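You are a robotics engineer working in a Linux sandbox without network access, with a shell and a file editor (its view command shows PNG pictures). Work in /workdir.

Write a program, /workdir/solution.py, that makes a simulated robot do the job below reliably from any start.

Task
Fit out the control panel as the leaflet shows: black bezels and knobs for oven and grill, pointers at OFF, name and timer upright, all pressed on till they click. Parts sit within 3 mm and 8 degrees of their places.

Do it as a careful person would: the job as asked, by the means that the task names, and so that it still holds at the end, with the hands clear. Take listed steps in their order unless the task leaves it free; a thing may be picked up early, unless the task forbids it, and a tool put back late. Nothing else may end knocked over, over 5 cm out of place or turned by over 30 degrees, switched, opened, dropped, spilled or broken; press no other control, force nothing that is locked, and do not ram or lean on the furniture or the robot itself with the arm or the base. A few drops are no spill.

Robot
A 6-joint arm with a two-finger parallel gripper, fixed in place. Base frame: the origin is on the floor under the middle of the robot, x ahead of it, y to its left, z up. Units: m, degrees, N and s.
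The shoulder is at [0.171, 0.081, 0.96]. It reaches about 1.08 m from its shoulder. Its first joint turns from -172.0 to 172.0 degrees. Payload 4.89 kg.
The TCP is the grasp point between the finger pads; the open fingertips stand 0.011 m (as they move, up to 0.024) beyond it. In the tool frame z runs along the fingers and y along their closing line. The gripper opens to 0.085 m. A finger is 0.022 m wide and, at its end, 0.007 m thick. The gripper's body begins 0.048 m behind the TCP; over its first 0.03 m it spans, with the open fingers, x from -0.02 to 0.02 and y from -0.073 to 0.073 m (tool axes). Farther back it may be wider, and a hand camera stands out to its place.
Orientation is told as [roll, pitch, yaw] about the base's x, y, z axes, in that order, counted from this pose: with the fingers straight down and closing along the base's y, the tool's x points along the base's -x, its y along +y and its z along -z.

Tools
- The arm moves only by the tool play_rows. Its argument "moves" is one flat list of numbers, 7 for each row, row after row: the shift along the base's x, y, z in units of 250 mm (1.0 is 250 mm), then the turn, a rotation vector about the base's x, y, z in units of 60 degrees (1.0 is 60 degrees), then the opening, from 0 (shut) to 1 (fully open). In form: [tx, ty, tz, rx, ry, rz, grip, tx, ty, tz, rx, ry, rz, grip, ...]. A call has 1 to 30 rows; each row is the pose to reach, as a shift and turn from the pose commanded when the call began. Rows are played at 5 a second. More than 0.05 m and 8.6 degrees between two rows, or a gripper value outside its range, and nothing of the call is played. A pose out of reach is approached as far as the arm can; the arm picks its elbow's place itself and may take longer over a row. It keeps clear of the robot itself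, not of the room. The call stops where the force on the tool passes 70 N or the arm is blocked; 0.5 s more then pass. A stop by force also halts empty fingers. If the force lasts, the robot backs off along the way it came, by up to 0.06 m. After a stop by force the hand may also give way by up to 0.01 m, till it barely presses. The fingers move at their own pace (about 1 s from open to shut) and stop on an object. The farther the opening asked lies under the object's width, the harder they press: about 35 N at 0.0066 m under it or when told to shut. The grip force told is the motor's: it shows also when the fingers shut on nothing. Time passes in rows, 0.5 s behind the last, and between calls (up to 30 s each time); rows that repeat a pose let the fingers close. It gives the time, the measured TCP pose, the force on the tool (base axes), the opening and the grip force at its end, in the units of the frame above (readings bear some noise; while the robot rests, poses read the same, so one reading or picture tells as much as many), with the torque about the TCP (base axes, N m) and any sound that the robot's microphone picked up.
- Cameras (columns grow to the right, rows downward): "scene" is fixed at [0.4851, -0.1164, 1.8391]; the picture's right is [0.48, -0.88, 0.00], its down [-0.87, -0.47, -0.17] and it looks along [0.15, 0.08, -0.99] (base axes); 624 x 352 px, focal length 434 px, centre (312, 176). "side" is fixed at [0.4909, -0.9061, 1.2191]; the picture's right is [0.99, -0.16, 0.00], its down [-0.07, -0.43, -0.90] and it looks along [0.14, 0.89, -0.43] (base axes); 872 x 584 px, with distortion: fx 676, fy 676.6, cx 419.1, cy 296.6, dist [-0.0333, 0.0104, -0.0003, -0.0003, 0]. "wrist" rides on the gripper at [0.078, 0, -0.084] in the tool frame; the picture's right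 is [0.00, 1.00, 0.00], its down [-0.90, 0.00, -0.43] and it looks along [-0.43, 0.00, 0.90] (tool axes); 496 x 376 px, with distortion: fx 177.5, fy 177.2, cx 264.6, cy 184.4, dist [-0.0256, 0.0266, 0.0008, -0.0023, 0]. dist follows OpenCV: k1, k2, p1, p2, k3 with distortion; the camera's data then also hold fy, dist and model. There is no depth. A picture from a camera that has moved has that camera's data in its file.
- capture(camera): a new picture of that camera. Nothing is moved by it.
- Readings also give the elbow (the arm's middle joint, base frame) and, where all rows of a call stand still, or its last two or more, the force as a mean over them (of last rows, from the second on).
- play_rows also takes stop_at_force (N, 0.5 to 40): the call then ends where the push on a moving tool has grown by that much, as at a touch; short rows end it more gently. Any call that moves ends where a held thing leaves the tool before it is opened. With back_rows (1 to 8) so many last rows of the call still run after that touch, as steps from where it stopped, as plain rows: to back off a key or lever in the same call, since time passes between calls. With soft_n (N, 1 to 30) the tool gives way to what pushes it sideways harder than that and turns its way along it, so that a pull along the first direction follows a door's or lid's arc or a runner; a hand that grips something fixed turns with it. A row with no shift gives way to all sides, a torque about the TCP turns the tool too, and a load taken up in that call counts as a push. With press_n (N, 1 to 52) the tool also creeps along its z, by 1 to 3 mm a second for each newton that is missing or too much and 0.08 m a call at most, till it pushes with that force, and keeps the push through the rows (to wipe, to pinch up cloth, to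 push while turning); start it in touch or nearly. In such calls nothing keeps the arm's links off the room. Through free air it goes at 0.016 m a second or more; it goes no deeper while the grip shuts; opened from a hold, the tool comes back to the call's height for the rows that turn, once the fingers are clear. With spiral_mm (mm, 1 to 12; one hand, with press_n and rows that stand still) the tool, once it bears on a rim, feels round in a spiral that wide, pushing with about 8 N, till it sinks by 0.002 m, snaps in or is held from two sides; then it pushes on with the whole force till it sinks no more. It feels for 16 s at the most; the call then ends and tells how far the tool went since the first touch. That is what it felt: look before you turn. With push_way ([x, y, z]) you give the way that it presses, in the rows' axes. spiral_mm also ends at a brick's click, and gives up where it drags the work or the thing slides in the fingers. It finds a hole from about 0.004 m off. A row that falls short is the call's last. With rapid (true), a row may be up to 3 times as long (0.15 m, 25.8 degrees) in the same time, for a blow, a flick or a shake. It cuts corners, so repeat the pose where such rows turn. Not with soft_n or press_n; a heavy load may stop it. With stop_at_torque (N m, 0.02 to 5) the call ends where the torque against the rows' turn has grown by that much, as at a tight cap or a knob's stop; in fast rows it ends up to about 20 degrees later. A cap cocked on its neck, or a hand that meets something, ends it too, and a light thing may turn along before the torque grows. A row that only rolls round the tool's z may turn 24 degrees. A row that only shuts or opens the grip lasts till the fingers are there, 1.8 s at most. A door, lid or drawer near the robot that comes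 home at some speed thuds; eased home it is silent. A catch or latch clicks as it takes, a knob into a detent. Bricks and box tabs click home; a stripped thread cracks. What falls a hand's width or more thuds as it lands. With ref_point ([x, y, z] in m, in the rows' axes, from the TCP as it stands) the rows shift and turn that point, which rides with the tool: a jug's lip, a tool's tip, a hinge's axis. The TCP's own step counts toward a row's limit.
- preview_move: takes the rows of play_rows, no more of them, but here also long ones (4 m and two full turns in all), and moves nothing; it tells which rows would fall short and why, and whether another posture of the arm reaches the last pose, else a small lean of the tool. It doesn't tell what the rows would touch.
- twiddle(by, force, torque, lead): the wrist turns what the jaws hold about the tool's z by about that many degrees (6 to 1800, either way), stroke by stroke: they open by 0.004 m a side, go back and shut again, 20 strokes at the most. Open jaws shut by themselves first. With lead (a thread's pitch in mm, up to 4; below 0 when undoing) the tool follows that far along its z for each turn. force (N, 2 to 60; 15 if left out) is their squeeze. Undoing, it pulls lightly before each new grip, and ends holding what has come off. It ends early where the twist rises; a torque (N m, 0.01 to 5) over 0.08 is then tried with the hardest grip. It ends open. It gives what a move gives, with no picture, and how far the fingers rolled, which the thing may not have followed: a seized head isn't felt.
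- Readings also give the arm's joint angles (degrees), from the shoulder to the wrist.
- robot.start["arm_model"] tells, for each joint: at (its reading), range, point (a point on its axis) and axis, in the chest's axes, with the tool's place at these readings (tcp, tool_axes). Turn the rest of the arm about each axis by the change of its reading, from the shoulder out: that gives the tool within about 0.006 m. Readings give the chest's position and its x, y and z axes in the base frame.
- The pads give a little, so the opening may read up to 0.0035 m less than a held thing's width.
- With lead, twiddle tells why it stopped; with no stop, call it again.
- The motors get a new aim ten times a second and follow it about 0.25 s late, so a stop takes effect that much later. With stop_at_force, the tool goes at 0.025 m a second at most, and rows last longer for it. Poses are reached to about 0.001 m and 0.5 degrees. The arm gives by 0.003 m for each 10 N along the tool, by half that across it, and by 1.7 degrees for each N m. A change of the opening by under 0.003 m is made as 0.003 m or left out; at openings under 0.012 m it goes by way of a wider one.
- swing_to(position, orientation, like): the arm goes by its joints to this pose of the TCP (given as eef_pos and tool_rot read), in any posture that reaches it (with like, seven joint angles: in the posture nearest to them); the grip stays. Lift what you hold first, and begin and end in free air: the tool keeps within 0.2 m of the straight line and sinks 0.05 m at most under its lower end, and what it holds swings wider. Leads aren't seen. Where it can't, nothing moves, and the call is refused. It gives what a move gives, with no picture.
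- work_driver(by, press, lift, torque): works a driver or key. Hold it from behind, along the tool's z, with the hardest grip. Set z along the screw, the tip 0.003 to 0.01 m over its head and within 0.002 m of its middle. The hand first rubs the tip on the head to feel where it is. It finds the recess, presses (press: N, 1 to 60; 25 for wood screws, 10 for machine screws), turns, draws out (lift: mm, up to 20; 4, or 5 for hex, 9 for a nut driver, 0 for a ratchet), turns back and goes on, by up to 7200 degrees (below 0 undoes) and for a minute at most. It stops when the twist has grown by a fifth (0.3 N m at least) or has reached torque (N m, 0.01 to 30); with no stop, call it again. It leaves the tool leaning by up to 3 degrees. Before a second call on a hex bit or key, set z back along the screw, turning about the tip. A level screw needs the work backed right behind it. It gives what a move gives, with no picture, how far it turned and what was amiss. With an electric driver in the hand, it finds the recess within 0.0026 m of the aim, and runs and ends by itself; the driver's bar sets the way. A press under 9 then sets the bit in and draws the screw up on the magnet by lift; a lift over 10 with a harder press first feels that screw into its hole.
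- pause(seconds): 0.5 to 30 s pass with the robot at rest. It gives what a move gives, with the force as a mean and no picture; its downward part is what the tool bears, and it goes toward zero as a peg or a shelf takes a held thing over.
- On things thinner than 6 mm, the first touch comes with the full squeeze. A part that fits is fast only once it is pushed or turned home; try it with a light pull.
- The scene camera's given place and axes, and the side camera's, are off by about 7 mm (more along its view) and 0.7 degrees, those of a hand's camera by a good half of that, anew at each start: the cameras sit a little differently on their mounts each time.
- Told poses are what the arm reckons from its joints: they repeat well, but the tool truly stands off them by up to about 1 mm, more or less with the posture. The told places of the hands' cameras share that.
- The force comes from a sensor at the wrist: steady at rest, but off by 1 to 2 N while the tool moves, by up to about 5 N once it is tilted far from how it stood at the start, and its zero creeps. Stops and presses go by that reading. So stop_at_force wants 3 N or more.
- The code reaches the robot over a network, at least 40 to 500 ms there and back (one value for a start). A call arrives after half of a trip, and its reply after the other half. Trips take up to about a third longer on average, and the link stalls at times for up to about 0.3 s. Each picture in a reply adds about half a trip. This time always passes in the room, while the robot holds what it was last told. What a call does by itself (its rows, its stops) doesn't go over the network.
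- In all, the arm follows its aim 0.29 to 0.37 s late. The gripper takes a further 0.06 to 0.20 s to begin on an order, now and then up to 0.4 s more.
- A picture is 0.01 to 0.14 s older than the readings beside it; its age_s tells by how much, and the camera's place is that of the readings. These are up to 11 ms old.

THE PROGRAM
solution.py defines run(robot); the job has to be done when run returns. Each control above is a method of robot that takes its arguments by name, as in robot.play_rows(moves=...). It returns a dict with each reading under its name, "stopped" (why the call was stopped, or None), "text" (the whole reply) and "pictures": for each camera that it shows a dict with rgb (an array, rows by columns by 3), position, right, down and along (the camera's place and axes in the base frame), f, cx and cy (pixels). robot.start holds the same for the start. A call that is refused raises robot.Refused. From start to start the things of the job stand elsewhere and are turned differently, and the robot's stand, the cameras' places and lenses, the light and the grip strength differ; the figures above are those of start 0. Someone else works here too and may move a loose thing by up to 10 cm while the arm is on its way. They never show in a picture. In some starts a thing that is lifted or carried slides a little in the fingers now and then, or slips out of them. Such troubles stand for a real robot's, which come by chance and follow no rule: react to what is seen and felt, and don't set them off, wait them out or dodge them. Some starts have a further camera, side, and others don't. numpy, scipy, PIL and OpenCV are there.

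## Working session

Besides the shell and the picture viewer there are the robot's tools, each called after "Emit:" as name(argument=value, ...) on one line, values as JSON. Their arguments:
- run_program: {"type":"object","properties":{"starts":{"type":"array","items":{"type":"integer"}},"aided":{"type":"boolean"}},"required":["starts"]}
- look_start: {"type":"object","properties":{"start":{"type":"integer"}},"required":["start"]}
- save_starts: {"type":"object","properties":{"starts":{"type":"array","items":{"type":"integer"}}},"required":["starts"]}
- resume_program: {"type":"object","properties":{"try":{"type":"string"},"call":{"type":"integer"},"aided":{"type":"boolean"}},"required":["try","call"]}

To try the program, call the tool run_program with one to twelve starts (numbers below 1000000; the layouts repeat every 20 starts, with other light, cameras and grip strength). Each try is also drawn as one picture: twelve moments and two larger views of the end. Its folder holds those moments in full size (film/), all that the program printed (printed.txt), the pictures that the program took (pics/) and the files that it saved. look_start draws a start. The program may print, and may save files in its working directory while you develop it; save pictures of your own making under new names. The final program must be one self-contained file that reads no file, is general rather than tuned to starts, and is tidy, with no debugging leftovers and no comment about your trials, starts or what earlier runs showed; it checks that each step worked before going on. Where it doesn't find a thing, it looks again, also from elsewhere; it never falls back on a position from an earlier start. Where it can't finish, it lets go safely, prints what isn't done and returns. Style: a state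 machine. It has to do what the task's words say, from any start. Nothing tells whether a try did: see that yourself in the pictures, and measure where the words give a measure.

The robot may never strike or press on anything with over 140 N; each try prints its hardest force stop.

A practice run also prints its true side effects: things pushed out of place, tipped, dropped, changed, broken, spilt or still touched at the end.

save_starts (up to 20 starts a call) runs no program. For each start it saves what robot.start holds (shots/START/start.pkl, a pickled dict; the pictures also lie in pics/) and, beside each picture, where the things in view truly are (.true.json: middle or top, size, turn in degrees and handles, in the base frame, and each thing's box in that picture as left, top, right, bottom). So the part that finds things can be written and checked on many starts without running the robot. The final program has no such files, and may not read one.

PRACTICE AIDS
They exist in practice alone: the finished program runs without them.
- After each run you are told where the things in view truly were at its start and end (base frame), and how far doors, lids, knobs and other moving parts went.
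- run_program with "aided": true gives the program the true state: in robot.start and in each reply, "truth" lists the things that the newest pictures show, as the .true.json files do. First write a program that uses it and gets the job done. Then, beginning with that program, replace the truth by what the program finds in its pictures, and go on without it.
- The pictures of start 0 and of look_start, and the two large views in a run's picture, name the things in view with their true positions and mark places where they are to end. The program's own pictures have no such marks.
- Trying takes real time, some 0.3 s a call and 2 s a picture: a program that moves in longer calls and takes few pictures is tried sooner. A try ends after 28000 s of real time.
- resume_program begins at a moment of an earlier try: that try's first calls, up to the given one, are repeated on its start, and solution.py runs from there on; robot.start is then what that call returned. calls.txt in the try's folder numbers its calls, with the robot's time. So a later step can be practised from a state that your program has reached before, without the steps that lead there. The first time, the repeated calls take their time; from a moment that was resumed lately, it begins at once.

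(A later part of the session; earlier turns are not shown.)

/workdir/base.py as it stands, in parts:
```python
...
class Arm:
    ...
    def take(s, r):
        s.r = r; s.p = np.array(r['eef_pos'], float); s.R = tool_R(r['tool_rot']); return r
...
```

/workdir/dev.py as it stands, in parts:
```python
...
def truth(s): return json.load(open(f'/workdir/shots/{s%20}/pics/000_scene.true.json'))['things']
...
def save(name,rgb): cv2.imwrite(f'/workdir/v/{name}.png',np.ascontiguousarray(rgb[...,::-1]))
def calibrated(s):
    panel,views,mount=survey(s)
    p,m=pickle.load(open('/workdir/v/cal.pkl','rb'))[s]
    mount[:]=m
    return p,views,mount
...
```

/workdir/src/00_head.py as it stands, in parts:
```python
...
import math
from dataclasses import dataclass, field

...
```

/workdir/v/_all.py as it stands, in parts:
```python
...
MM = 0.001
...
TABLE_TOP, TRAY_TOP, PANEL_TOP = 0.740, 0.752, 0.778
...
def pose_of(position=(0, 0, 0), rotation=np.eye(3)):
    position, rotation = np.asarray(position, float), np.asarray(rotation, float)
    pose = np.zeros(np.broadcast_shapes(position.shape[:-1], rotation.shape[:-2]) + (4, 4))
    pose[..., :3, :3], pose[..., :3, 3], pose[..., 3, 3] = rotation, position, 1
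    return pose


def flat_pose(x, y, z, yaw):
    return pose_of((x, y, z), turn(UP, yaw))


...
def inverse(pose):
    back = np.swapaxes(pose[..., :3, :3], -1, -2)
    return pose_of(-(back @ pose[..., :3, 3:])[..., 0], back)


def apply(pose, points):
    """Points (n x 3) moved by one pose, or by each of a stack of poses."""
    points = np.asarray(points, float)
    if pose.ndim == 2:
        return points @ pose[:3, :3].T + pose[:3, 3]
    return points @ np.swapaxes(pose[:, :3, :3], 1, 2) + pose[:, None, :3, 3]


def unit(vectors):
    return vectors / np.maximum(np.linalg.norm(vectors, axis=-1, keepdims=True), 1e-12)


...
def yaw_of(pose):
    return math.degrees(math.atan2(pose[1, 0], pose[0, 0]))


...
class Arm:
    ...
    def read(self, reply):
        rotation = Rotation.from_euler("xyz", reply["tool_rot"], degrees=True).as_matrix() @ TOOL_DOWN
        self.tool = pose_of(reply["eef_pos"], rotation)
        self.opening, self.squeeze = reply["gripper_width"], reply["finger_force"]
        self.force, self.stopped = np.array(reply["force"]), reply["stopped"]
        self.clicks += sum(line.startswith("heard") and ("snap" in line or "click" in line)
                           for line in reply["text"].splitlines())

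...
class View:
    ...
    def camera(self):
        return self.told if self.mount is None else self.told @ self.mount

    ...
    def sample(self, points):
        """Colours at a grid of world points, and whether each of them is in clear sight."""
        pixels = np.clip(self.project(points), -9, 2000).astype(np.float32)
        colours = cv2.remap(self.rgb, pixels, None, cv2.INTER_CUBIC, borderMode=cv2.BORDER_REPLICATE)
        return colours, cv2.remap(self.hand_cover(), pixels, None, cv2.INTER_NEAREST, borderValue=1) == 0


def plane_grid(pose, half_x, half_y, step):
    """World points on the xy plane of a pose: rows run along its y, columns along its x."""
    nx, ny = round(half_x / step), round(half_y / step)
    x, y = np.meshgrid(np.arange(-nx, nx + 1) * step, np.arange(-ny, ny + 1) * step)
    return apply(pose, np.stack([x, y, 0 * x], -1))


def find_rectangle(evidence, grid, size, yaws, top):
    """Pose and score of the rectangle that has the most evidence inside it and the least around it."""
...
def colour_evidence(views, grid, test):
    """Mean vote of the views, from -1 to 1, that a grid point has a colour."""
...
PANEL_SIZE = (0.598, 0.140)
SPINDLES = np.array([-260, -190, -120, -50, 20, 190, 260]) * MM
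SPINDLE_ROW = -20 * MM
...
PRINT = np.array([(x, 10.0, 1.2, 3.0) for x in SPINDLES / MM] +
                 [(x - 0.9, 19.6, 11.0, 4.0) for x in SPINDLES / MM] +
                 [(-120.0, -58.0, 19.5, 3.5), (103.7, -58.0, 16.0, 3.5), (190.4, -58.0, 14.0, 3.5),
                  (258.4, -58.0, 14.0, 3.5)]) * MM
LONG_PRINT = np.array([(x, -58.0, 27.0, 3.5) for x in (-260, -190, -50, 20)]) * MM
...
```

View /workdir/v/all0.png

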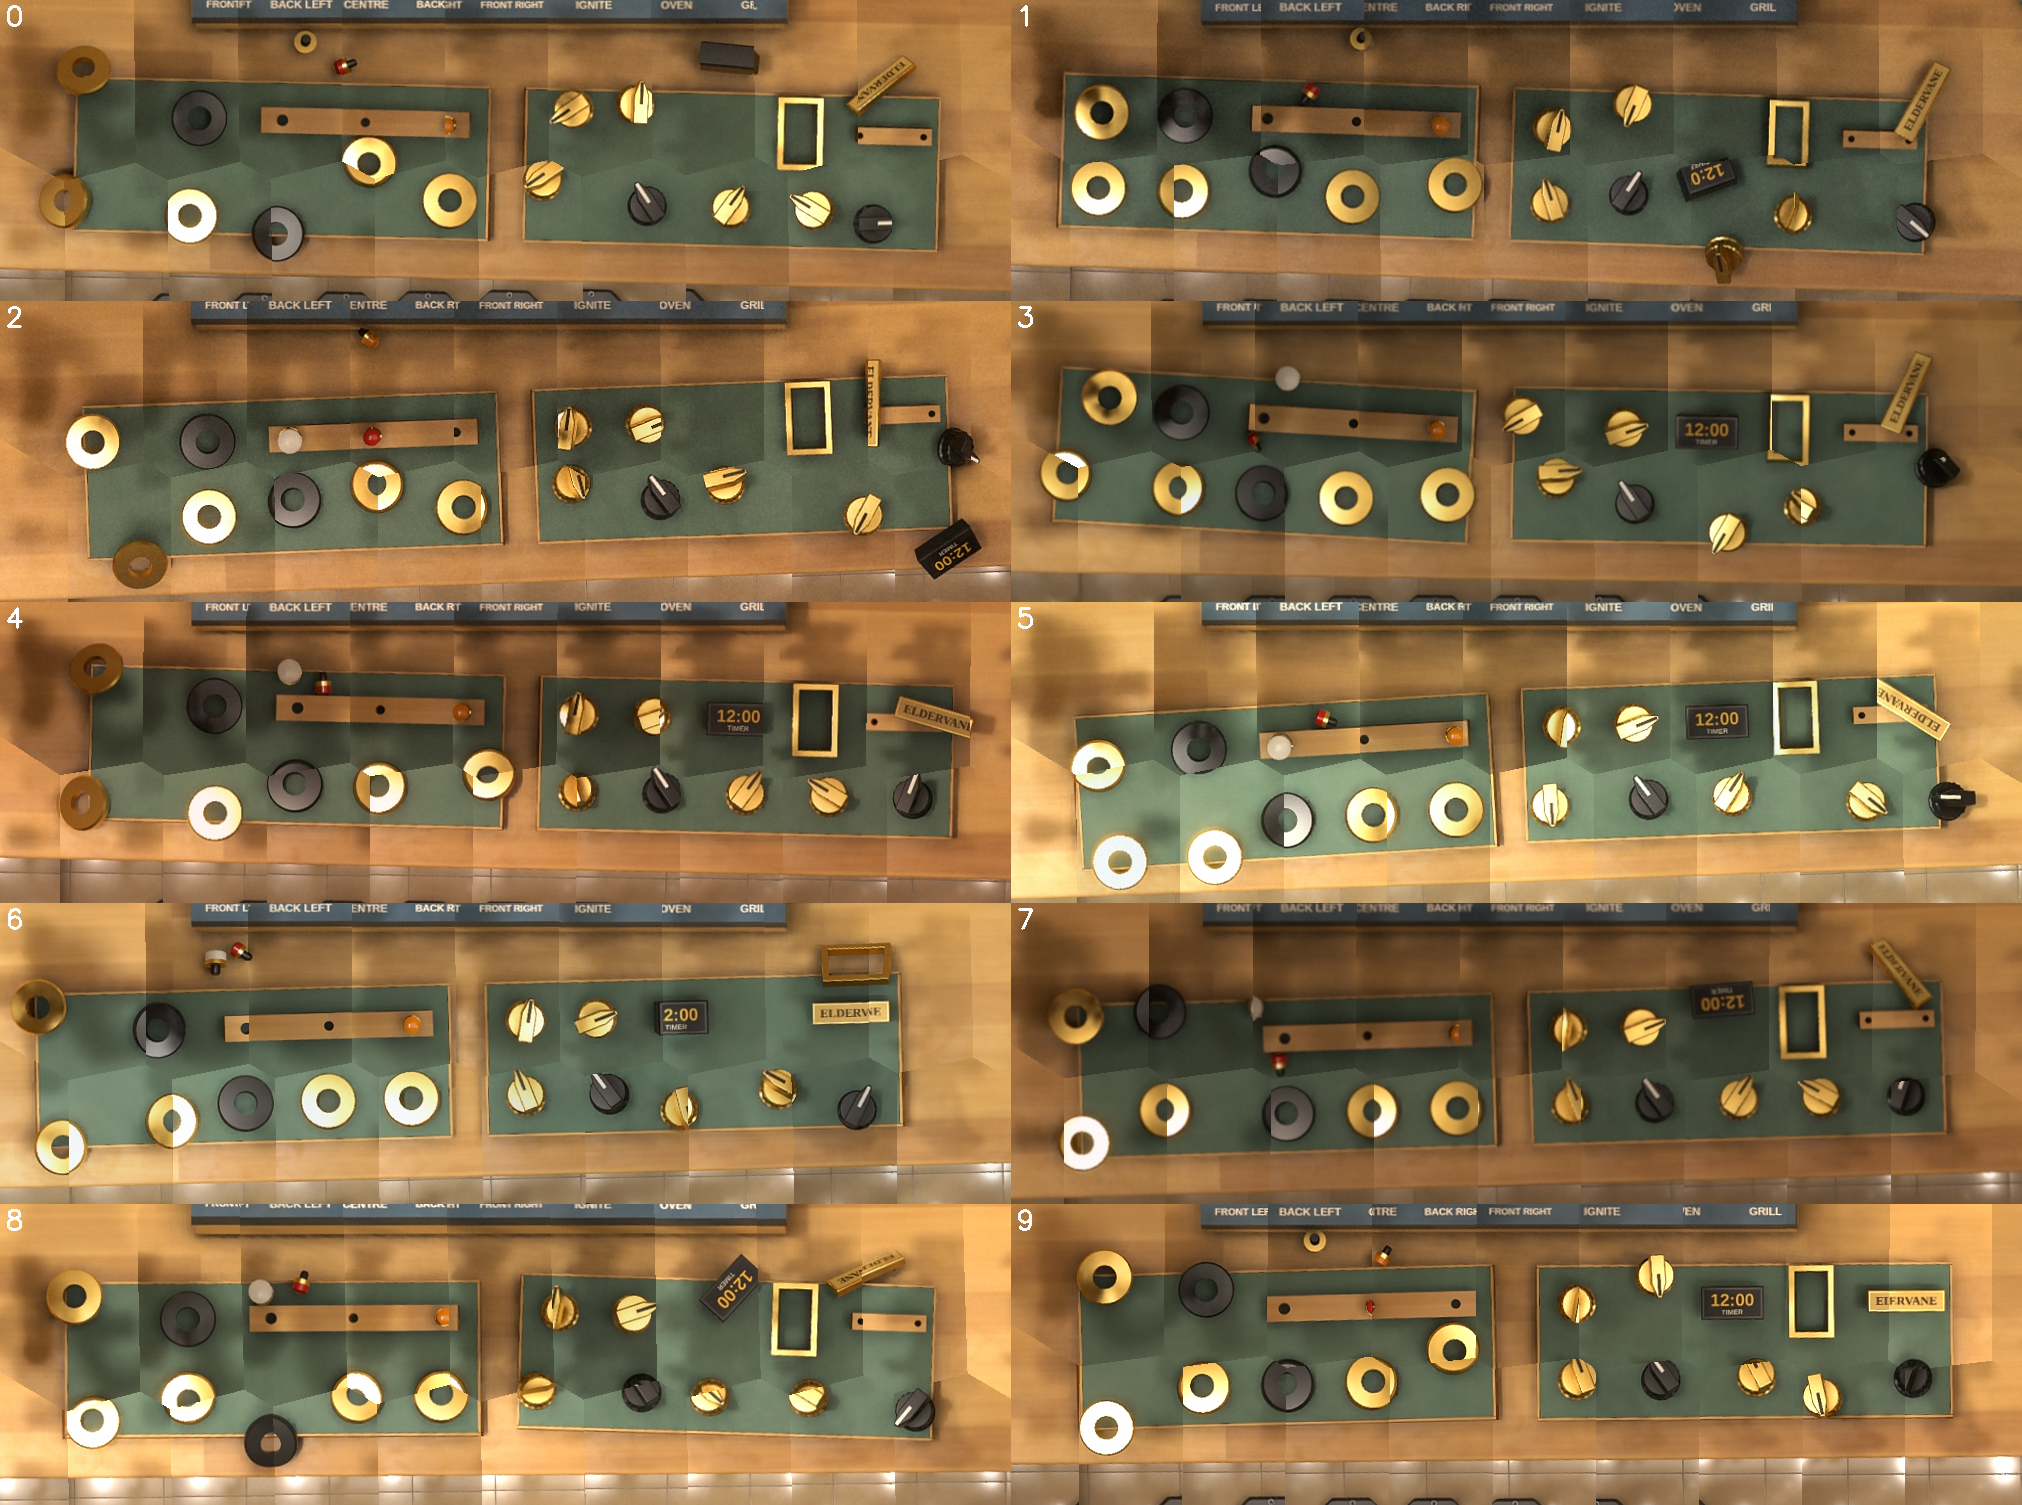

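View /workdir/v/all1.png

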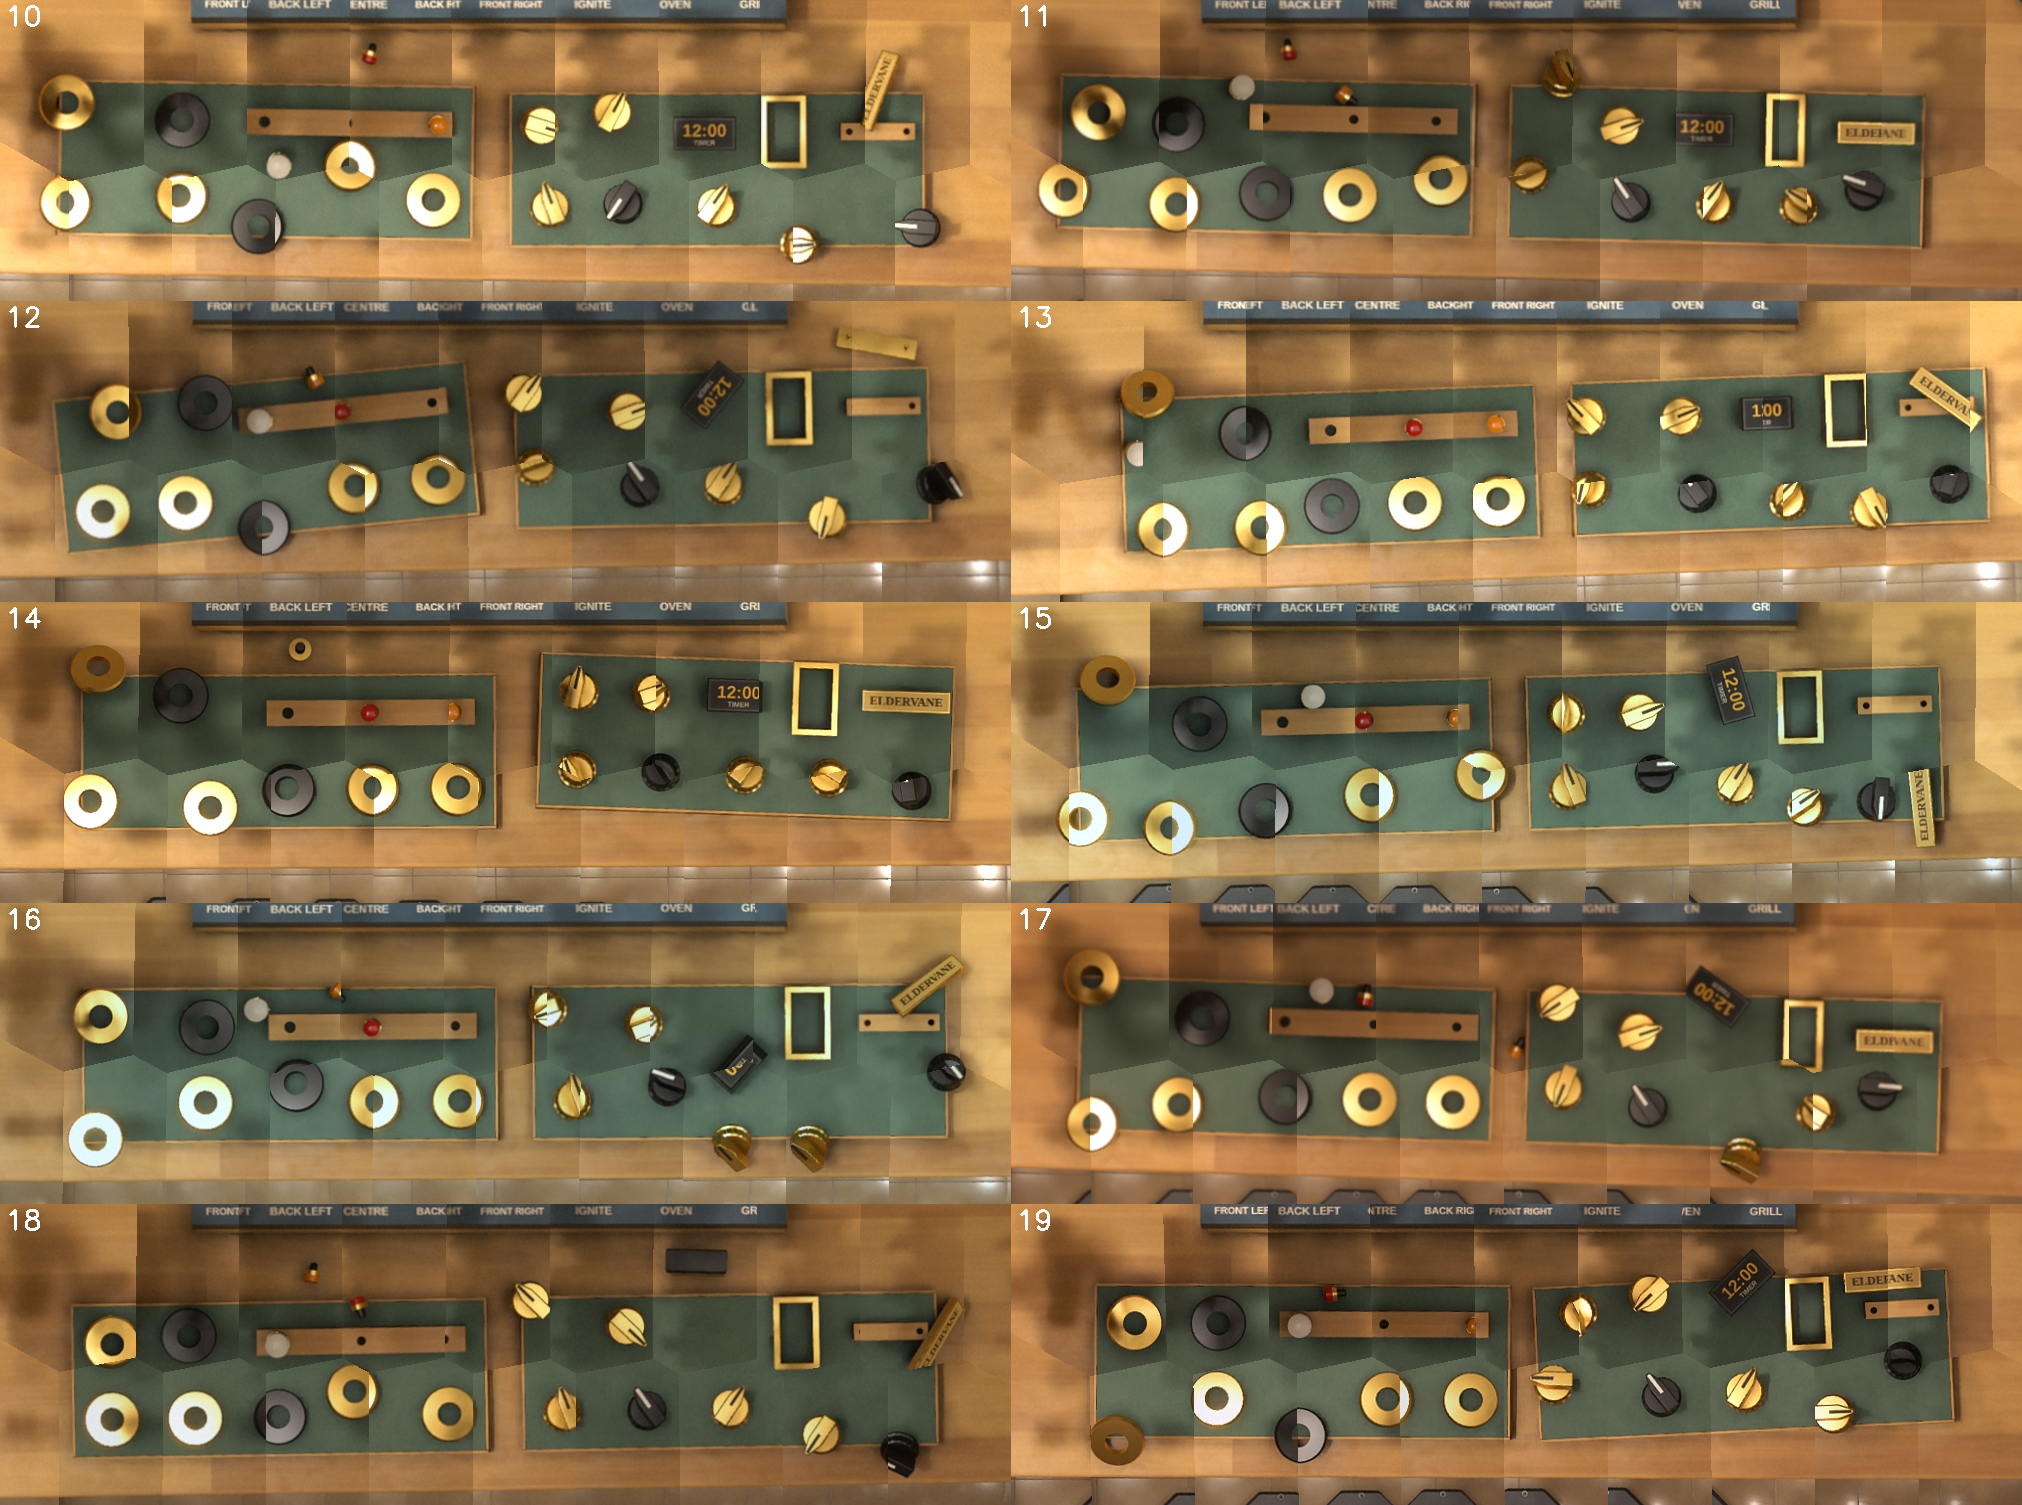

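```bash
cd /workdir; python3 - <<'E'
from dev import *
out=[]
for s in (5,6,14):
    p,views,m=calibrated(s)
    grid=plane_grid(p@pose_of((0,-0.2,TRAY_TOP-PANEL_TOP)),0.6,0.2,0.003)
    grid=plane_grid(flat_pose(*apply(p,[0,-0.2,0])[:2],TRAY_TOP,0),0.25,0.65,0.003)
    g=colour_evidence([v for v in views if v.tag in 'AB'],grid,lambda r,g,b:np.minimum(g-r,g-b-0.01)/0.02)
    for k in range(2):
        pose,sc=find_rectangle(g,grid,(0.41,0.148),np.arange(-100,-80,0.5),TRAY_TOP)
        loc=np.abs(apply(inverse(pose),grid)); g[(loc[...,0]<0.21)&(loc[...,1]<0.078)]=-1
        print(s,np.round(apply(inverse(p),pose[:3,3]),4),yaw_of(pose),sc)
        if s==6: out.append(pose)
p,views,m=calibrated(6)
ims=[]
for pose in out:
    for z in (0,0.012):
        gr=plane_grid(pose@pose_of((0,0,z)),0.225,0.09,0.0005)
        acc=[]
        for v in views[1:]:
            c,seen=v.sample(gr); w=seen*np.clip(-unit(gr-v.camera[:3,3])[...,2]-0.7,0,1)**2
            acc.append((c*w[...,None],w))
        im=(sum(a for a,b in acc)/(sum(b for a,b in acc)[...,None]+1e-9)).astype(np.uint8)[::-1]
        ims.append(im)
save('a',np.vstack([np.hstack(ims[:2]),np.hstack(ims[2:])]))
E
```

```text
5 [ 0.228  -0.1947 -0.026 ] -89.99999999999999 0.81474626
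5 [-0.2154 -0.2199 -0.026 ] -89.00000000000001 0.7095595
6 [ 0.2039 -0.1917 -0.026 ] -89.99999999999999 0.8196308
6 [-0.246  -0.2034 -0.026 ] -89.99999999999999 0.73683363
14 [ 0.2549 -0.1745 -0.026 ] -92.5 0.7195085
14 [-0.2011 -0.1892 -0.026 ] -89.99999999999999 0.71826327
```

View /workdir/v/a.png

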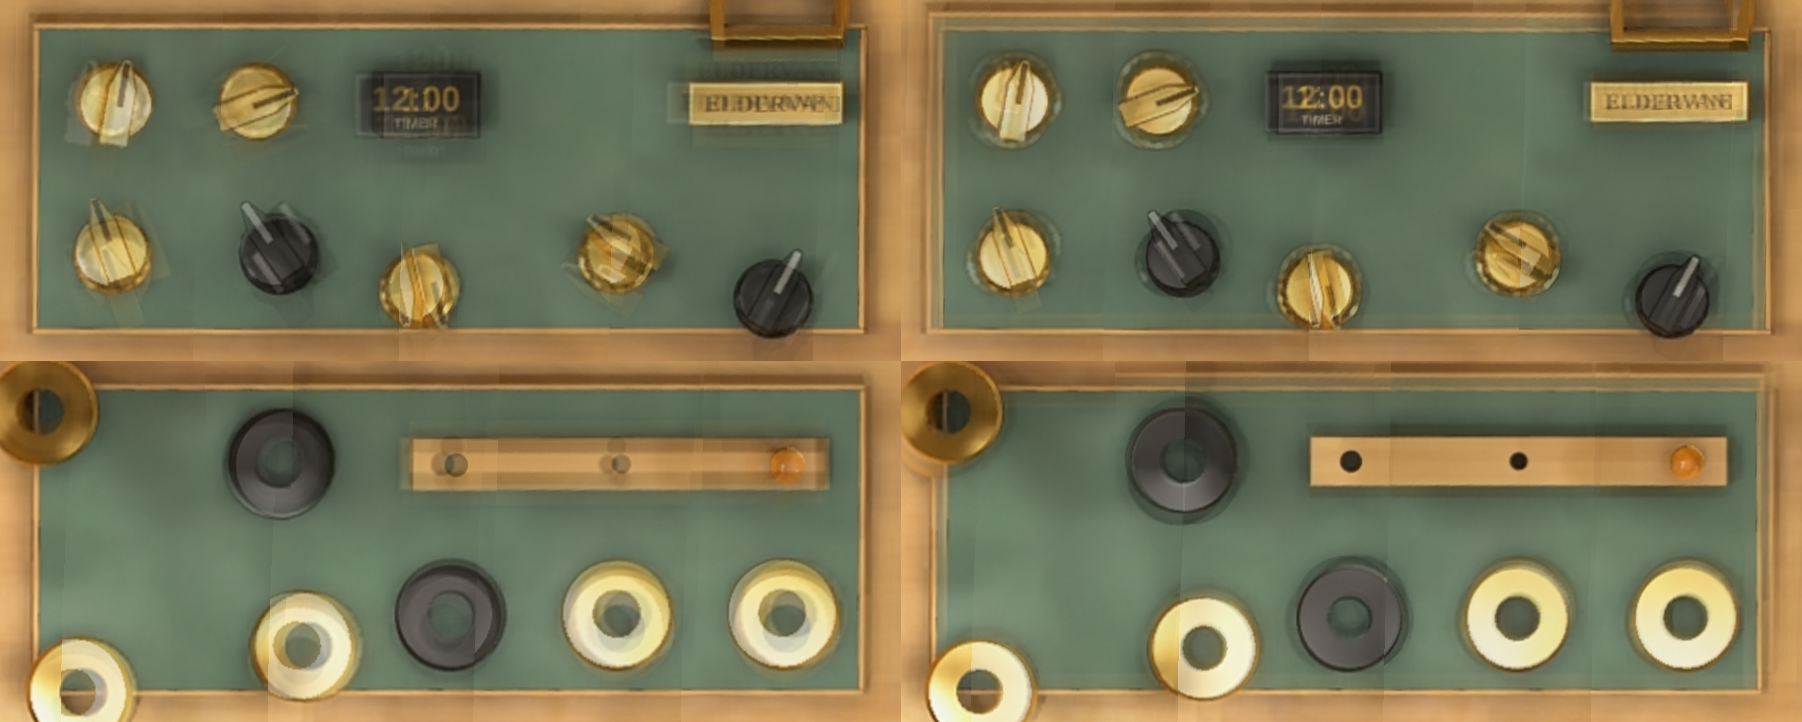

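```bash
cd /workdir; python3 - <<'E'
from dev import *
print([t for t in truth(4) if 'knob' in t['name']][:2])
acc={}
for s in range(20):
    p,views,m=calibrated(s)
    off=p[:2,3]-np.array(truth(s)[0]['centre'][:2])
    for t in truth(s):
        if 'knob' in t['name'] and t['tilt']<1:
            pose=flat_pose(t['centre'][0]+off[0],t['centre'][1]+off[1],TRAY_TOP,t['yaw'])
            for z in (3.5,14,21,28):
                g=plane_grid(pose@pose_of((0,0,z*MM)),0.028,0.028,0.000125*1.25)
                for v in views[1:]:
                    d=-unit(pose[:3,3]-v.camera[:3,3])[2]
                    if d<0.9: continue
                    c,seen=v.sample(g)
                    if not seen.all(): continue
                    k=(t['name'][:5],z); a=acc.setdefault(k,[0,0]); a[0]=a[0]+c.astype(float); a[1]+=1
rows=[]
for n in ('brass','black'):
    r=[]
    for z in (3.5,14,21,28):
        a=acc[(n,z)]; im=np.clip(a[0]/a[1]*(1 if n=='brass' else 2),0,255).astype(np.uint8)[::-1].copy()
        for mm in range(-25,26,5):
            x=int(179+mm*6.4); im[:6,x]=255; im[x,:6]=255
        r.append(im)
    rows.append(np.hstack(r))
save('a',np.vstack(rows)); print(im.shape)
E
```

```text
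[{'name': 'brass pointer knob', 'centre': [0.597, -0.126, 0.766], 'size': [0.039, 0.04, 0.028], 'yaw': -70.0, 'tilt': 0, 'foot_top_z': [0.752, 0.78], 'box': [337, 198, 353, 216]}, {'name': 'brass pointer knob', 'centre': [0.597, -0.295, 0.766], 'size': [0.039, 0.04, 0.028], 'yaw': -125.0, 'tilt': 0, 'foot_top_z': [0.752, 0.78], 'box': [404, 193, 420, 210]}]
(359, 359, 3)
```

View /workdir/v/a.png

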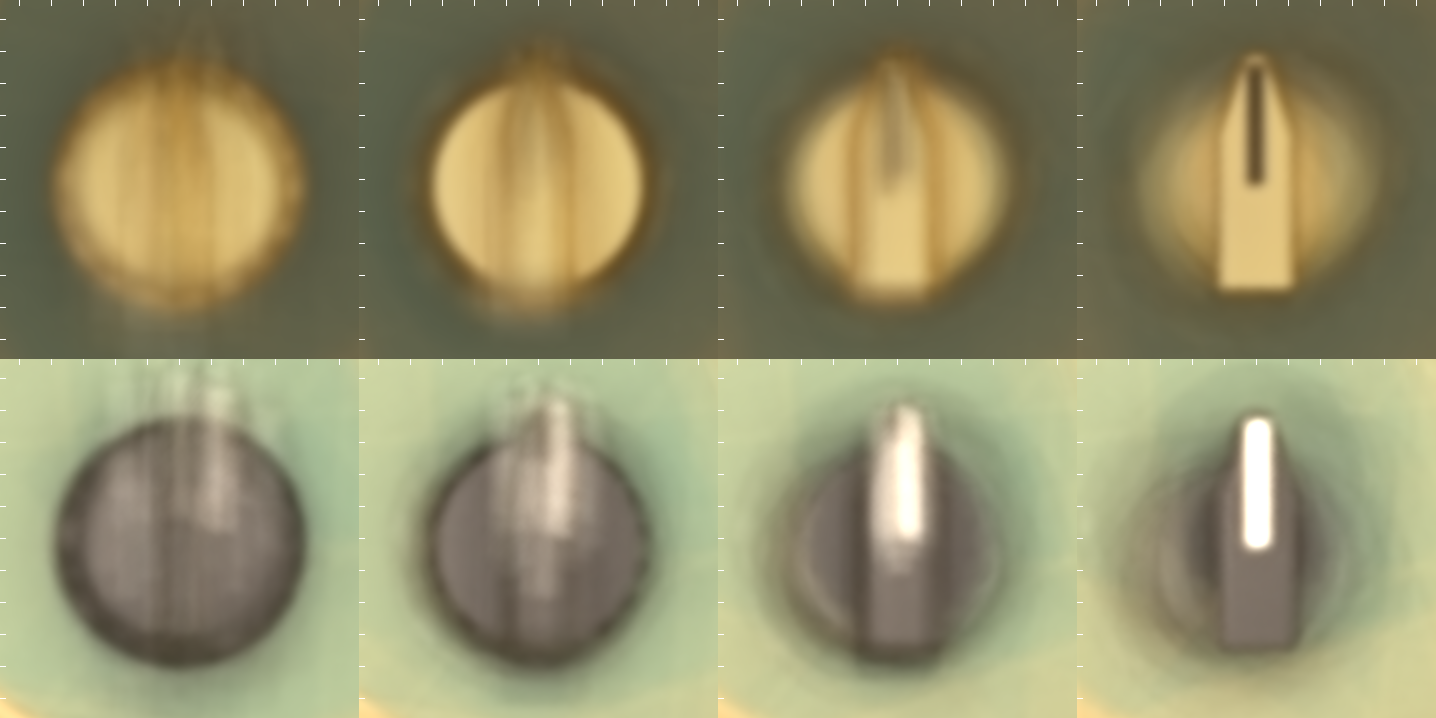

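```bash
cd /workdir; cat > src/40_shapes.py <<'E'


# ---------------------------------------------------------------- shapes

BRASS, BLACK, WHITE, RED, ORANGE, WOOD, FELT, ENAMEL, KNOWN = range(9)


def lathed(*profile, x=0.0, y=0.0, sides=24):
    """Corner points of a turned piece, from (radius, height) pairs in mm."""
    angles = (np.arange(sides) + 0.5) * 2 * math.pi / sides
    return np.array([(x + r * math.cos(a), y + r * math.sin(a), z) for r, z in profile for a in angles]) * MM


def block(length, width, bottom, top, x=0.0, y=0.0):
    """Corner points of a box given in mm."""
    return np.array([(x + a * length / 2, y + b * width / 2, z)
                     for a in (-1, 1) for b in (-1, 1) for z in (bottom, top)]) * MM


class Solid:
    """A convex piece of one material."""

    def __init__(self, points, material=KNOWN):
        hull = ConvexHull(points)
        self.points, self.material = points, material
        self.planes = np.unique(hull.equations.round(7), axis=0).astype(np.float32)
        self.edges = []
        for face, neighbours in enumerate(hull.neighbors):
            for corner, other in enumerate(neighbours):
                normals = hull.equations[[face, other], :3]
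                if face < other and normals[0] @ normals[1] < 0.9999:
                    self.edges.append((*points[np.delete(hull.simplices[face], corner)], *normals))

    def span(self, origins, rays):
        """How far along each ray it enters and leaves the piece."""
        outside = np.float32(origins) @ self.planes[:, :3].T + self.planes[:, 3]
        rate = np.float32(rays) @ self.planes[:, :3].T
        reach = -outside / np.where(np.abs(rate) < 1e-9, 1e-9, rate)
        return np.where(rate <= -1e-9, reach, -np.inf).max(-1), np.where(rate > -1e-9, reach, np.inf).min(-1)


def sphere_points(count):
    height = 1 - (2 * np.arange(count) + 1) / count
    around, radius = np.arange(count) * math.pi * (3 - math.sqrt(5)), np.sqrt(1 - height ** 2)
    return np.column_stack([radius * np.cos(around), radius * np.sin(around), height])


def frame_along(direction):
    """A rotation whose z axis is this direction."""
    z = unit(direction)
    x = unit(np.cross(z, (0, 1, 0) if abs(z[1]) < 0.8 else (1, 0, 0)))
    return np.column_stack([x, np.cross(z, x), z])


def evenly(weights, count):
    """Indices that sample a list evenly by its weights."""
    return np.searchsorted(np.cumsum(weights), (np.arange(count) + 0.5) / count * weights.sum())


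class Shape:
    """Convex pieces less an optional hole, with the edges and faces that show from each direction."""

    DIRECTIONS = sphere_points(400)
    EDGE_SAMPLES, FACE_SAMPLES = 128, 96

    def __init__(self, *solids, hole=None):
        self.solids, self.hole = solids, hole
        self.corners = np.vstack([solid.points for solid in solids])
        self.middle = (self.corners.min(0) + self.corners.max(0)) / 2
        self.radius = float(np.linalg.norm(self.corners - self.middle, axis=1).max())

    def cast(self, origins, rays):
        """Distance along each ray to the shape (inf for a miss) and the material met."""
        distance, material = np.full(rays.shape[:-1], np.inf, np.float32), np.full(rays.shape[:-1], KNOWN, np.uint8)
        into, out_of = self.hole.span(origins, rays) if self.hole else (np.inf, -np.inf)
        for solid in self.solids:
            enter, leave = solid.span(origins, rays)
            enter = np.maximum(enter, 0)
            enter = np.where((into <= enter) & (enter < out_of), out_of, enter)
            nearer = (enter < leave) & (enter < distance)
            distance[nearer], material[nearer] = enter[nearer], solid.material
        return distance, material

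    @cached_property
    def edge_points(self):
        """Points along all edges: place, tangent, the normals of the two faces, and the length they stand for."""
        samples = []
        for solid in self.solids + ((self.hole,) if self.hole else ()):
            for start, end, first, second in solid.edges:
                length = np.linalg.norm(end - start)
                count = math.ceil(length / (0.06 * self.radius))
                samples += [(start + (end - start) * (i + 0.5) / count, (end - start) / length, first, second,
                             length / count) for i in range(count)]
        return [np.array(column) for column in zip(*samples)]

    def aspect(self, direction):
        """Samples of the edges and the faces that show from a direction, with their length and area."""
        eye = self.middle + 0.17 * direction
        points, tangents, first, second, lengths = self.edge_points
        rays = unit(eye - points)
        crease = (first * second).sum(1) < 0.8
        outline = (first * rays).sum(1) * (second * rays).sum(1) < 0
        weights = lengths * np.linalg.norm(np.cross(tangents, rays), axis=1) * (crease | outline)
        some = weights > 0
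        weights[some] *= np.isinf(self.cast(points[some] + 0.4 * MM * rays[some], rays[some])[0])
        picks = evenly(weights, self.EDGE_SAMPLES)
        facing = pose_of(eye, frame_along(-direction))
        local = apply(inverse(facing), self.corners)
        low, high = (local[:, :2] / local[:, 2:]).min(0), (local[:, :2] / local[:, 2:]).max(0)
        spread = np.column_stack([(np.arange(377) + 0.5) / 377, np.arange(377) * 233 / 377 % 1])
        rays = np.column_stack([low + spread * (high - low), np.ones(377)]) @ facing[:3, :3].T
        distance, material = self.cast(eye, rays)
        hits = np.flatnonzero(np.isfinite(distance))
        area = np.prod(high - low) * 0.17 ** 2 * len(hits) / 377
        hits = hits[np.argsort(material[hits], kind="stable")][evenly(np.ones(len(hits)), self.FACE_SAMPLES)]
        return (points[picks], tangents[picks], weights.sum(),
                eye + rays[hits] * distance[hits, None], material[hits], area)

    @cached_property
    def aspects(self):
        return [np.array(column, np.float32) for column in zip(*map(self.aspect, self.DIRECTIONS))]

    def seen_from(self, poses, eyes):
        """Index into `aspects` for each pose and eye."""
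        return ((apply(inverse(poses), eyes) - self.middle) @ self.DIRECTIONS.T).argmax(-1)


def lamp_shape(colour):
    return Shape(Solid(lathed((8, 0), (8, 4)), BRASS),
                 Solid(lathed((7, 4), (7, 10), (5.2, 11.5), (2, 12.5)), colour),
                 Solid(lathed((2.8, -10), (4, -8), (4, 0)), BLACK))


def bezel_shape(colour):
    return Shape(Solid(lathed((27, 0), (27, 7), (25, 9), sides=36), colour),
                 hole=Solid(lathed((11, -0.05), (11, 9.05))))


def knob_shape(colour, stripe):
    bar = [(side * (x - inset), y - math.copysign(inset, y), z) for z, inset in ((14, 0), (28, 0.7))
           for x, y in ((6.5, -17), (6.5, 9), (2.6, 21.2)) for side in (-1, 1)]
    return Shape(Solid(lathed((19.5, 0), (19.5, 3.5)), colour),
                 Solid(lathed((18, 3.5), (18, 12), (16.5, 14)), colour),
                 Solid(np.array(bar) * MM, colour), Solid(block(3, 19, 27.9, 28.1, y=9.5), stripe))


BUTTON = Shape(Solid(lathed((11, 0), (11, 4)), BRASS), Solid(lathed((10, 4), (10, 11.5), (6, 13)), WHITE),
               Solid(lathed((4, -10), (5, -8), (5, 0)), BLACK))
TIMER = Shape(Solid(block(56, 30, 0, 22), BLACK))
NAME = Shape(Solid(block(80, 20, 0, 8), BRASS),
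             *[Solid(lathed((2.5, -10), (2.5, 0), x=x, sides=12), BRASS) for x in (-30, 30)])
FRAME = Shape(Solid(block(69, 43, 0, 11), BRASS), hole=Solid(block(57, 31, -0.05, 11.05)))
E
sed -i 's/^from dataclasses import dataclass, field/from dataclasses import dataclass, field\nfrom functools import cached_property/' src/00_head.py
python3 - <<'E'
from dev import *
for n,s in (('button',BUTTON),('timer',TIMER),('name',NAME),('frame',FRAME),('lamp',lamp_shape(RED)),('bezel',bezel_shape(BRASS)),('knob',knob_shape(BRASS,BLACK))):
    t=time.time(); a=s.aspects; print(n,round(time.time()-t,2),len(s.edge_points[0]),[len(x.planes) for x in s.solids],a[2][0],a[5][0])
E
```

```text
button 0.45 1368 [26, 50, 50] 0.14533085 0.00038643554
timer 0.13 216 [6] 0.17104296 0.0019130728
name 0.25 320 [6, 14, 14] 0.19796726 0.0017819437
frame 0.19 376 [6] 0.58112586 0.0014891123
lamp 0.5 1512 [26, 74, 50] 0.12239669 0.00020490731
bezel 0.33 816 [74] 0.45493633 0.0020052656
knob 0.48 978 [26, 50, 8, 6] 0.4947766 0.0010755284
```

```bash
cd /workdir; cat > src/45_fixtures.py <<'E'


# ---------------------------------------------------------------- fixtures

TRAY_SIZE, FELT_SIZE = (0.416, 0.155), (0.411, 0.150)
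RACK_ROW, RACK_HEIGHT = 39 * MM, 12 * MM


def tray_shape(rack_x, rack_length, rack_width, holes):
    return Shape(Solid(block(*np.divide(TRAY_SIZE, MM), -12, -0.2), WOOD),
                 Solid(block(*np.divide(FELT_SIZE, MM), -0.2, 0), FELT),
                 Solid(block(rack_length, rack_width, 0, RACK_HEIGHT / MM, rack_x, RACK_ROW / MM), WOOD),
                 *[Solid(lathed((r, 11), (r, 12.1), x=x, y=RACK_ROW / MM, sides=8)) for x, r in holes])


LEFT_TRAY = tray_shape(84, 208, 24, [(0, 6.5), (84, 5.5), (168, 5.5)])
RIGHT_TRAY = tray_shape(168, 74, 17, [(138, 4), (198, 4)])
PANEL = Shape(Solid(block(*np.divide(PANEL_SIZE, MM), -8, 0), ENAMEL), Solid(block(586, 128, -38, -8), WOOD),
              *[Solid(lathed((r, 0), (r, top), x=x, y=SPINDLE_ROW / MM, sides=12))
                for x in SPINDLES / MM for r, top in ((10.5, 8), (4.2, 22))],
              *[Solid(lathed((r, -1), (r, 0.1), x=x, y=y, sides=8))
                for x, y, r in ((190, 50, 14), (260, 50, 14), (105, -37, 7), (-150, 50, 4), (-90, 50, 4))],
              Solid(block(60, 34, -1, 0.1, 105, 27)),
              *[Solid(block(2 * a + 2, 2 * b + 2, -1, 0.1, x, y)) for x, y, a, b in np.vstack([PRINT, LONG_PRINT]) / MM])


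def render(things, eye, rays):
    """Distance along each ray of a grid to the table or the nearest (shape, pose), and the material met."""
    distance = np.where(rays[..., 2] < 0, (TABLE_TOP - eye[2]) / np.minimum(rays[..., 2], -1e-6), 99).astype(np.float32)
    material = np.full(distance.shape, WOOD, np.uint8)
    rows, columns = distance.shape
    basis = np.linalg.inv(np.column_stack([rays[0, 1] - rays[0, 0], rays[1, 0] - rays[0, 0], rays[0, 0]]))
    for shape, pose in things:
        for solid in shape.solids:
            corners = (apply(pose, solid.points) - eye) @ basis.T
            if corners[:, 2].max() <= 0:
                continue
            pixels = corners[:, :2] / np.maximum(corners[:, 2:], 1e-3)
            (left, top), (right, bottom) = np.clip([pixels.min(0), pixels.max(0) + 2], 0, (columns, rows)).astype(int)
            if left < right and top < bottom:
                window = np.s_[top:bottom, left:right]
                reach, met = shape.cast(apply(inverse(pose), eye), rays[window] @ pose[:3, :3], [solid])
                nearer = reach < distance[window]
                distance[window][nearer], material[window][nearer] = reach[nearer], met[nearer]
    return distance, material
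E
python3 - <<'E'
import re
s=open('/workdir/src/40_shapes.py').read()
s=s.replace("def cast(self, origins, rays):","def cast(self, origins, rays, solids=None):").replace("        for solid in self.solids:\n            enter, leave","        for solid in solids or self.solids:\n            enter, leave")
open('/workdir/src/40_shapes.py','w').write(s)
E
cat > src/50_closeup.py <<'E'


# ---------------------------------------------------------------- fitting a shape to several pictures

def best_views(views, centre, count):
    """The views that see a spot from near by and from different sides."""
    quality, directions = [], []
    for view in views:
        ray = view.camera[:3, 3] - centre
        clear = view.sample(plane_grid(pose_of(centre), 0.02, 0.02, 0.01))[1].mean()
        quality.append(clear ** 2 * max(unit(ray)[2] - 0.3, 0) / (ray @ ray))
        directions.append(unit(ray))
    quality, directions, chosen = np.array(quality), np.array(directions), []
    floor = 0.12 * quality.max()
    while len(chosen) < count and quality.max() > floor:
        best = quality.argmax()
        chosen.append(views[best])
        quality *= np.minimum(np.linalg.norm(directions - directions[best], axis=1) / 0.4, 1)
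    return chosen


class Closeup:
    """Square pinhole pictures of one spot, cut from several views, and what known things hide in them."""

    def __init__(self, views, centre, radius, things, scale=0.8 * MM):
        self.scale, self.views = scale, views
        self.eyes = np.array([view.camera[:3, 3] for view in views])
        layers, matrices = [], []
        for view, eye in zip(views, self.eyes):
            facing = frame_along(centre - eye)
            grid = plane_grid(pose_of(centre, facing), radius, radius, scale)
            self.size, distance = len(grid), np.linalg.norm(centre - eye)
            lens = np.array([[distance / scale, 0, self.size // 2], [0, distance / scale, self.size // 2], [0, 0, 1]])
            matrices.append(lens @ inverse(pose_of(eye, facing))[:3])
            colours, seen = view.sample(grid)
            depth, material = render(things, eye, grid - eye)
            seen[[0, -1]] = seen[:, [0, -1]] = False
            layers.append((colours.astype(np.float32), depth * distance * seen, material))
        self.matrices = np.array(matrices)
        self.colours, self.depth, self.ground = (np.concatenate(layer) for layer in zip(*layers))
        self.first_rows = np.arange(len(views)) * self.size

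    def locate(self, matrices, points):
        """Pixels in the stacked pictures of points given per view, their flat indices, and which are in sight."""
        image = points @ np.swapaxes(matrices[..., :3], -1, -2) + matrices[..., None, :, 3]
        pixels = np.clip(image[..., :2] / image[..., 2:], 0, self.size - 1)
        pixels[..., 1] += self.first_rows[:, None]
        index = (pixels[..., 1] + 0.5).astype(np.int32) * self.size + (pixels[..., 0] + 0.5).astype(np.int32)
        return pixels, index, image[..., 2] < self.depth.take(index) + 3 * MM

    def find_edges(self, shape, pose, reach):
        """For each edge sample: pixels from it to the likeliest edge in the picture, a weight, and the
        pixels it moves per shift and turn of the shape."""
        aspect = shape.seen_from(pose, self.eyes)
        points, tangents, lengths = (column[aspect] for column in shape.aspects[:3])
        points, tangents = points @ pose[:3, :3].T + pose[:3, 3], tangents @ pose[:3, :3].T
        pixels, _, in_sight = self.locate(self.matrices, points)
        moved = np.stack([self.locate(self.matrices, points + 1e-4 * axis)[0] - pixels for axis in np.eye(3)], -1) / 1e-4
        along = unit((moved @ tangents[..., None])[..., 0])
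        normal = np.stack([along[..., 1], -along[..., 0]], -1)
        per_shift = (normal[..., None, :] @ moved)[..., 0, :]
        steps = np.arange(-2 * reach - 2, 2 * reach + 2.1, 0.5)
        across = (pixels[..., None, :] + steps[:, None] * normal[..., None, :]).reshape(-1, len(steps), 2)
        profile = cv2.remap(np.sqrt(self.colours), across.astype(np.float32), None, cv2.INTER_LINEAR)
        slope = np.linalg.norm(profile[:, 2:] - profile[:, :-2], axis=-1)
        before, peak, after = slope[:, :-2], slope[:, 1:-1], slope[:, 2:]
        offsets = steps[2:-2] + 0.25 * (after - before) / np.maximum(2 * peak - before - after, 1e-6)
        merit = (peak >= before) * (peak > after) * peak / (peak + 0.6) * np.exp(-0.5 * (offsets / reach) ** 2)
        best = merit.argmax(1)[:, None]
        offsets, peak, merit = (np.take_along_axis(a, best, 1).reshape(in_sight.shape) for a in (offsets, peak, merit))
        weights = merit * peak / (peak + 0.6) * in_sight * lengths[:, None] / (self.scale * shape.EDGE_SAMPLES)
        arms = points - apply(pose, shape.middle)
        return offsets.ravel(), weights.ravel(), np.concatenate([per_shift, np.cross(arms, per_shift)], -1).reshape(-1, 6)

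    def align(self, shape, pose, reaches=(3, 2, 2, 1.5, 1.5, 1, 1, 1), freedom=np.eye(6)):
        """Move a shape till its edges lie on those in the pictures, along the rows of `freedom` (shift, turn)."""
        damping = np.diag([1.0] * 3 + [shape.radius ** 2] * 3) * 0.3 / self.scale ** 2
        for reach in reaches:
            offsets, weights, rates = self.find_edges(shape, pose, reach)
            rates = rates @ freedom.T
            step = np.zeros(len(freedom))
            for spread in (2 * reach, reach, reach / 2):
                robust = rates.T * (weights / (1 + ((offsets - rates @ step) / spread) ** 2))
                step = np.linalg.solve(robust @ rates + freedom @ damping @ freedom.T, robust @ offsets)
            pose = nudged(pose, shape.middle, step @ freedom)
        return pose


def nudged(pose, pivot, steps):
    """A pose shifted and turned about its point `pivot` by one or many six-vectors in the base frame."""
    rotation = Rotation.from_rotvec(steps[..., 3:]).as_matrix() @ pose[:3, :3]
    return pose_of(apply(pose, pivot) + steps[..., :3] - rotation @ pivot, rotation)
E
cat >> dev.py <<'E'
def draw(cu,items,zoom=3):
    im=cv2.resize(np.clip(cu.colours,0,255).astype(np.uint8),None,fx=zoom,fy=zoom,interpolation=cv2.INTER_CUBIC)
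    for shape,pose in items:
        a=shape.seen_from(pose,cu.eyes); pts=shape.aspects[0][a]@pose[:3,:3].T+pose[:3,3]
        px,_,ok=cu.locate(cu.matrices,pts)
        for p in px[ok]:
            x,y=np.round((p+0.5)*zoom-0.5).astype(int); im[max(y,0):y+1+(zoom>2),max(x,0):x+1+(zoom>2)]=(0,255,255)
    return np.hstack(np.split(im,len(cu.eyes)))
def stack(rows):
    w=max(r.shape[1] for r in rows)
    return np.vstack([np.pad(r,((0,0),(0,w-r.shape[1]),(0,0))) for r in rows])
E
python3 - <<'E'
from dev import *
res={}
for s in range(20):
    p,views,m=calibrated(s); t=time.time()
    grid=plane_grid(flat_pose(*apply(p,[0,-0.2,0])[:2],TRAY_TOP,0),0.2,0.6,0.003)
    g=colour_evidence([v for v in views if v.tag in 'AB'],grid,lambda r,g,b:np.minimum(g-r+0.02,g-b-0.01)/0.02)
    tr=[]
    for k in range(2):
        pose,sc=find_rectangle(g,grid,FELT_SIZE,np.arange(-100,-79,1),TRAY_TOP)
        loc=np.abs(apply(inverse(pose),grid)); g[(loc[...,0]<0.21)&(loc[...,1]<0.078)]=-1
        tr.append((pose,sc))
    tr.sort(key=lambda a:-a[0][1,3])
    res[s]=[a[0] for a in tr]
    print(s,[ (np.round(a[0][:2,3],3),round(yaw_of(a[0])),round(float(a[1]),2)) for a in tr],round(time.time()-t,1))
pickle.dump(res,open('v/trays0.pkl','wb'))
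E
```

```text
0 [(array([0.585, 0.157]), -90, 0.81), (array([ 0.585, -0.293]), -90, 0.89)] 0.3
1 [(array([0.636, 0.155]), -90, 0.64), (array([ 0.636, -0.295]), -90, 0.88)] 0.3
2 [(array([0.686, 0.254]), -90, 0.64), (array([ 0.686, -0.196]), -90, 0.79)] 0.3
3 [(array([0.641, 0.16 ]), -92, 0.65), (array([ 0.635, -0.296]), -90, 0.85)] 0.3
4 [(array([0.635, 0.152]), -90, 0.72), (array([ 0.635, -0.298]), -90, 0.67)] 0.3
5 [(array([0.727, 0.05 ]), -89, 0.8), (array([ 0.736, -0.394]), -90, 0.9)] 0.3
6 [(array([0.633, 0.055]), -90, 0.81), (array([ 0.633, -0.395]), -90, 0.89)] 0.3
7 [(array([0.634, 0.203]), -90, 0.69), (array([ 0.634, -0.247]), -90, 0.75)] 0.3
8 [(array([0.785, 0.207]), -90, 0.74), (array([ 0.785, -0.249]), -92, 0.86)] 0.3
9 [(array([0.635, 0.111]), -89, 0.73), (array([ 0.635, -0.345]), -90, 0.81)] 0.3
10 [(array([0.635, 0.156]), -90, 0.73), (array([ 0.632, -0.297]), -89, 0.87)] 0.3
11 [(array([0.635, 0.106]), -90, 0.61), (array([ 0.635, -0.344]), -90, 0.8)] 0.3
12 [(array([0.734, 0.163]), -85, 0.7), (array([ 0.734, -0.296]), -90, 0.93)] 0.3
13 [(array([0.686, 0.107]), -90, 0.8), (array([ 0.686, -0.343]), -90, 0.9)] 0.3
14 [(array([0.634, 0.106]), -90, 0.75), (array([ 0.646, -0.353]), -92, 0.79)] 0.3
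15 [(array([0.585, 0.055]), -90, 0.91), (array([ 0.585, -0.395]), -90, 0.93)] 0.3
16 [(array([0.785, 0.156]), -90, 0.82), (array([ 0.785, -0.294]), -90, 1.02)] 0.3
17 [(array([0.584, 0.106]), -90, 0.6), (array([ 0.587, -0.341]), -90, 0.78)] 0.3
18 [(array([0.683, 0.154]), -90, 0.61), (array([ 0.686, -0.293]), -90, 0.9)] 0.3
19 [(array([0.587, 0.108]), -90, 0.67), (array([ 0.596, -0.336]), -87, 0.81)] 0.3
```

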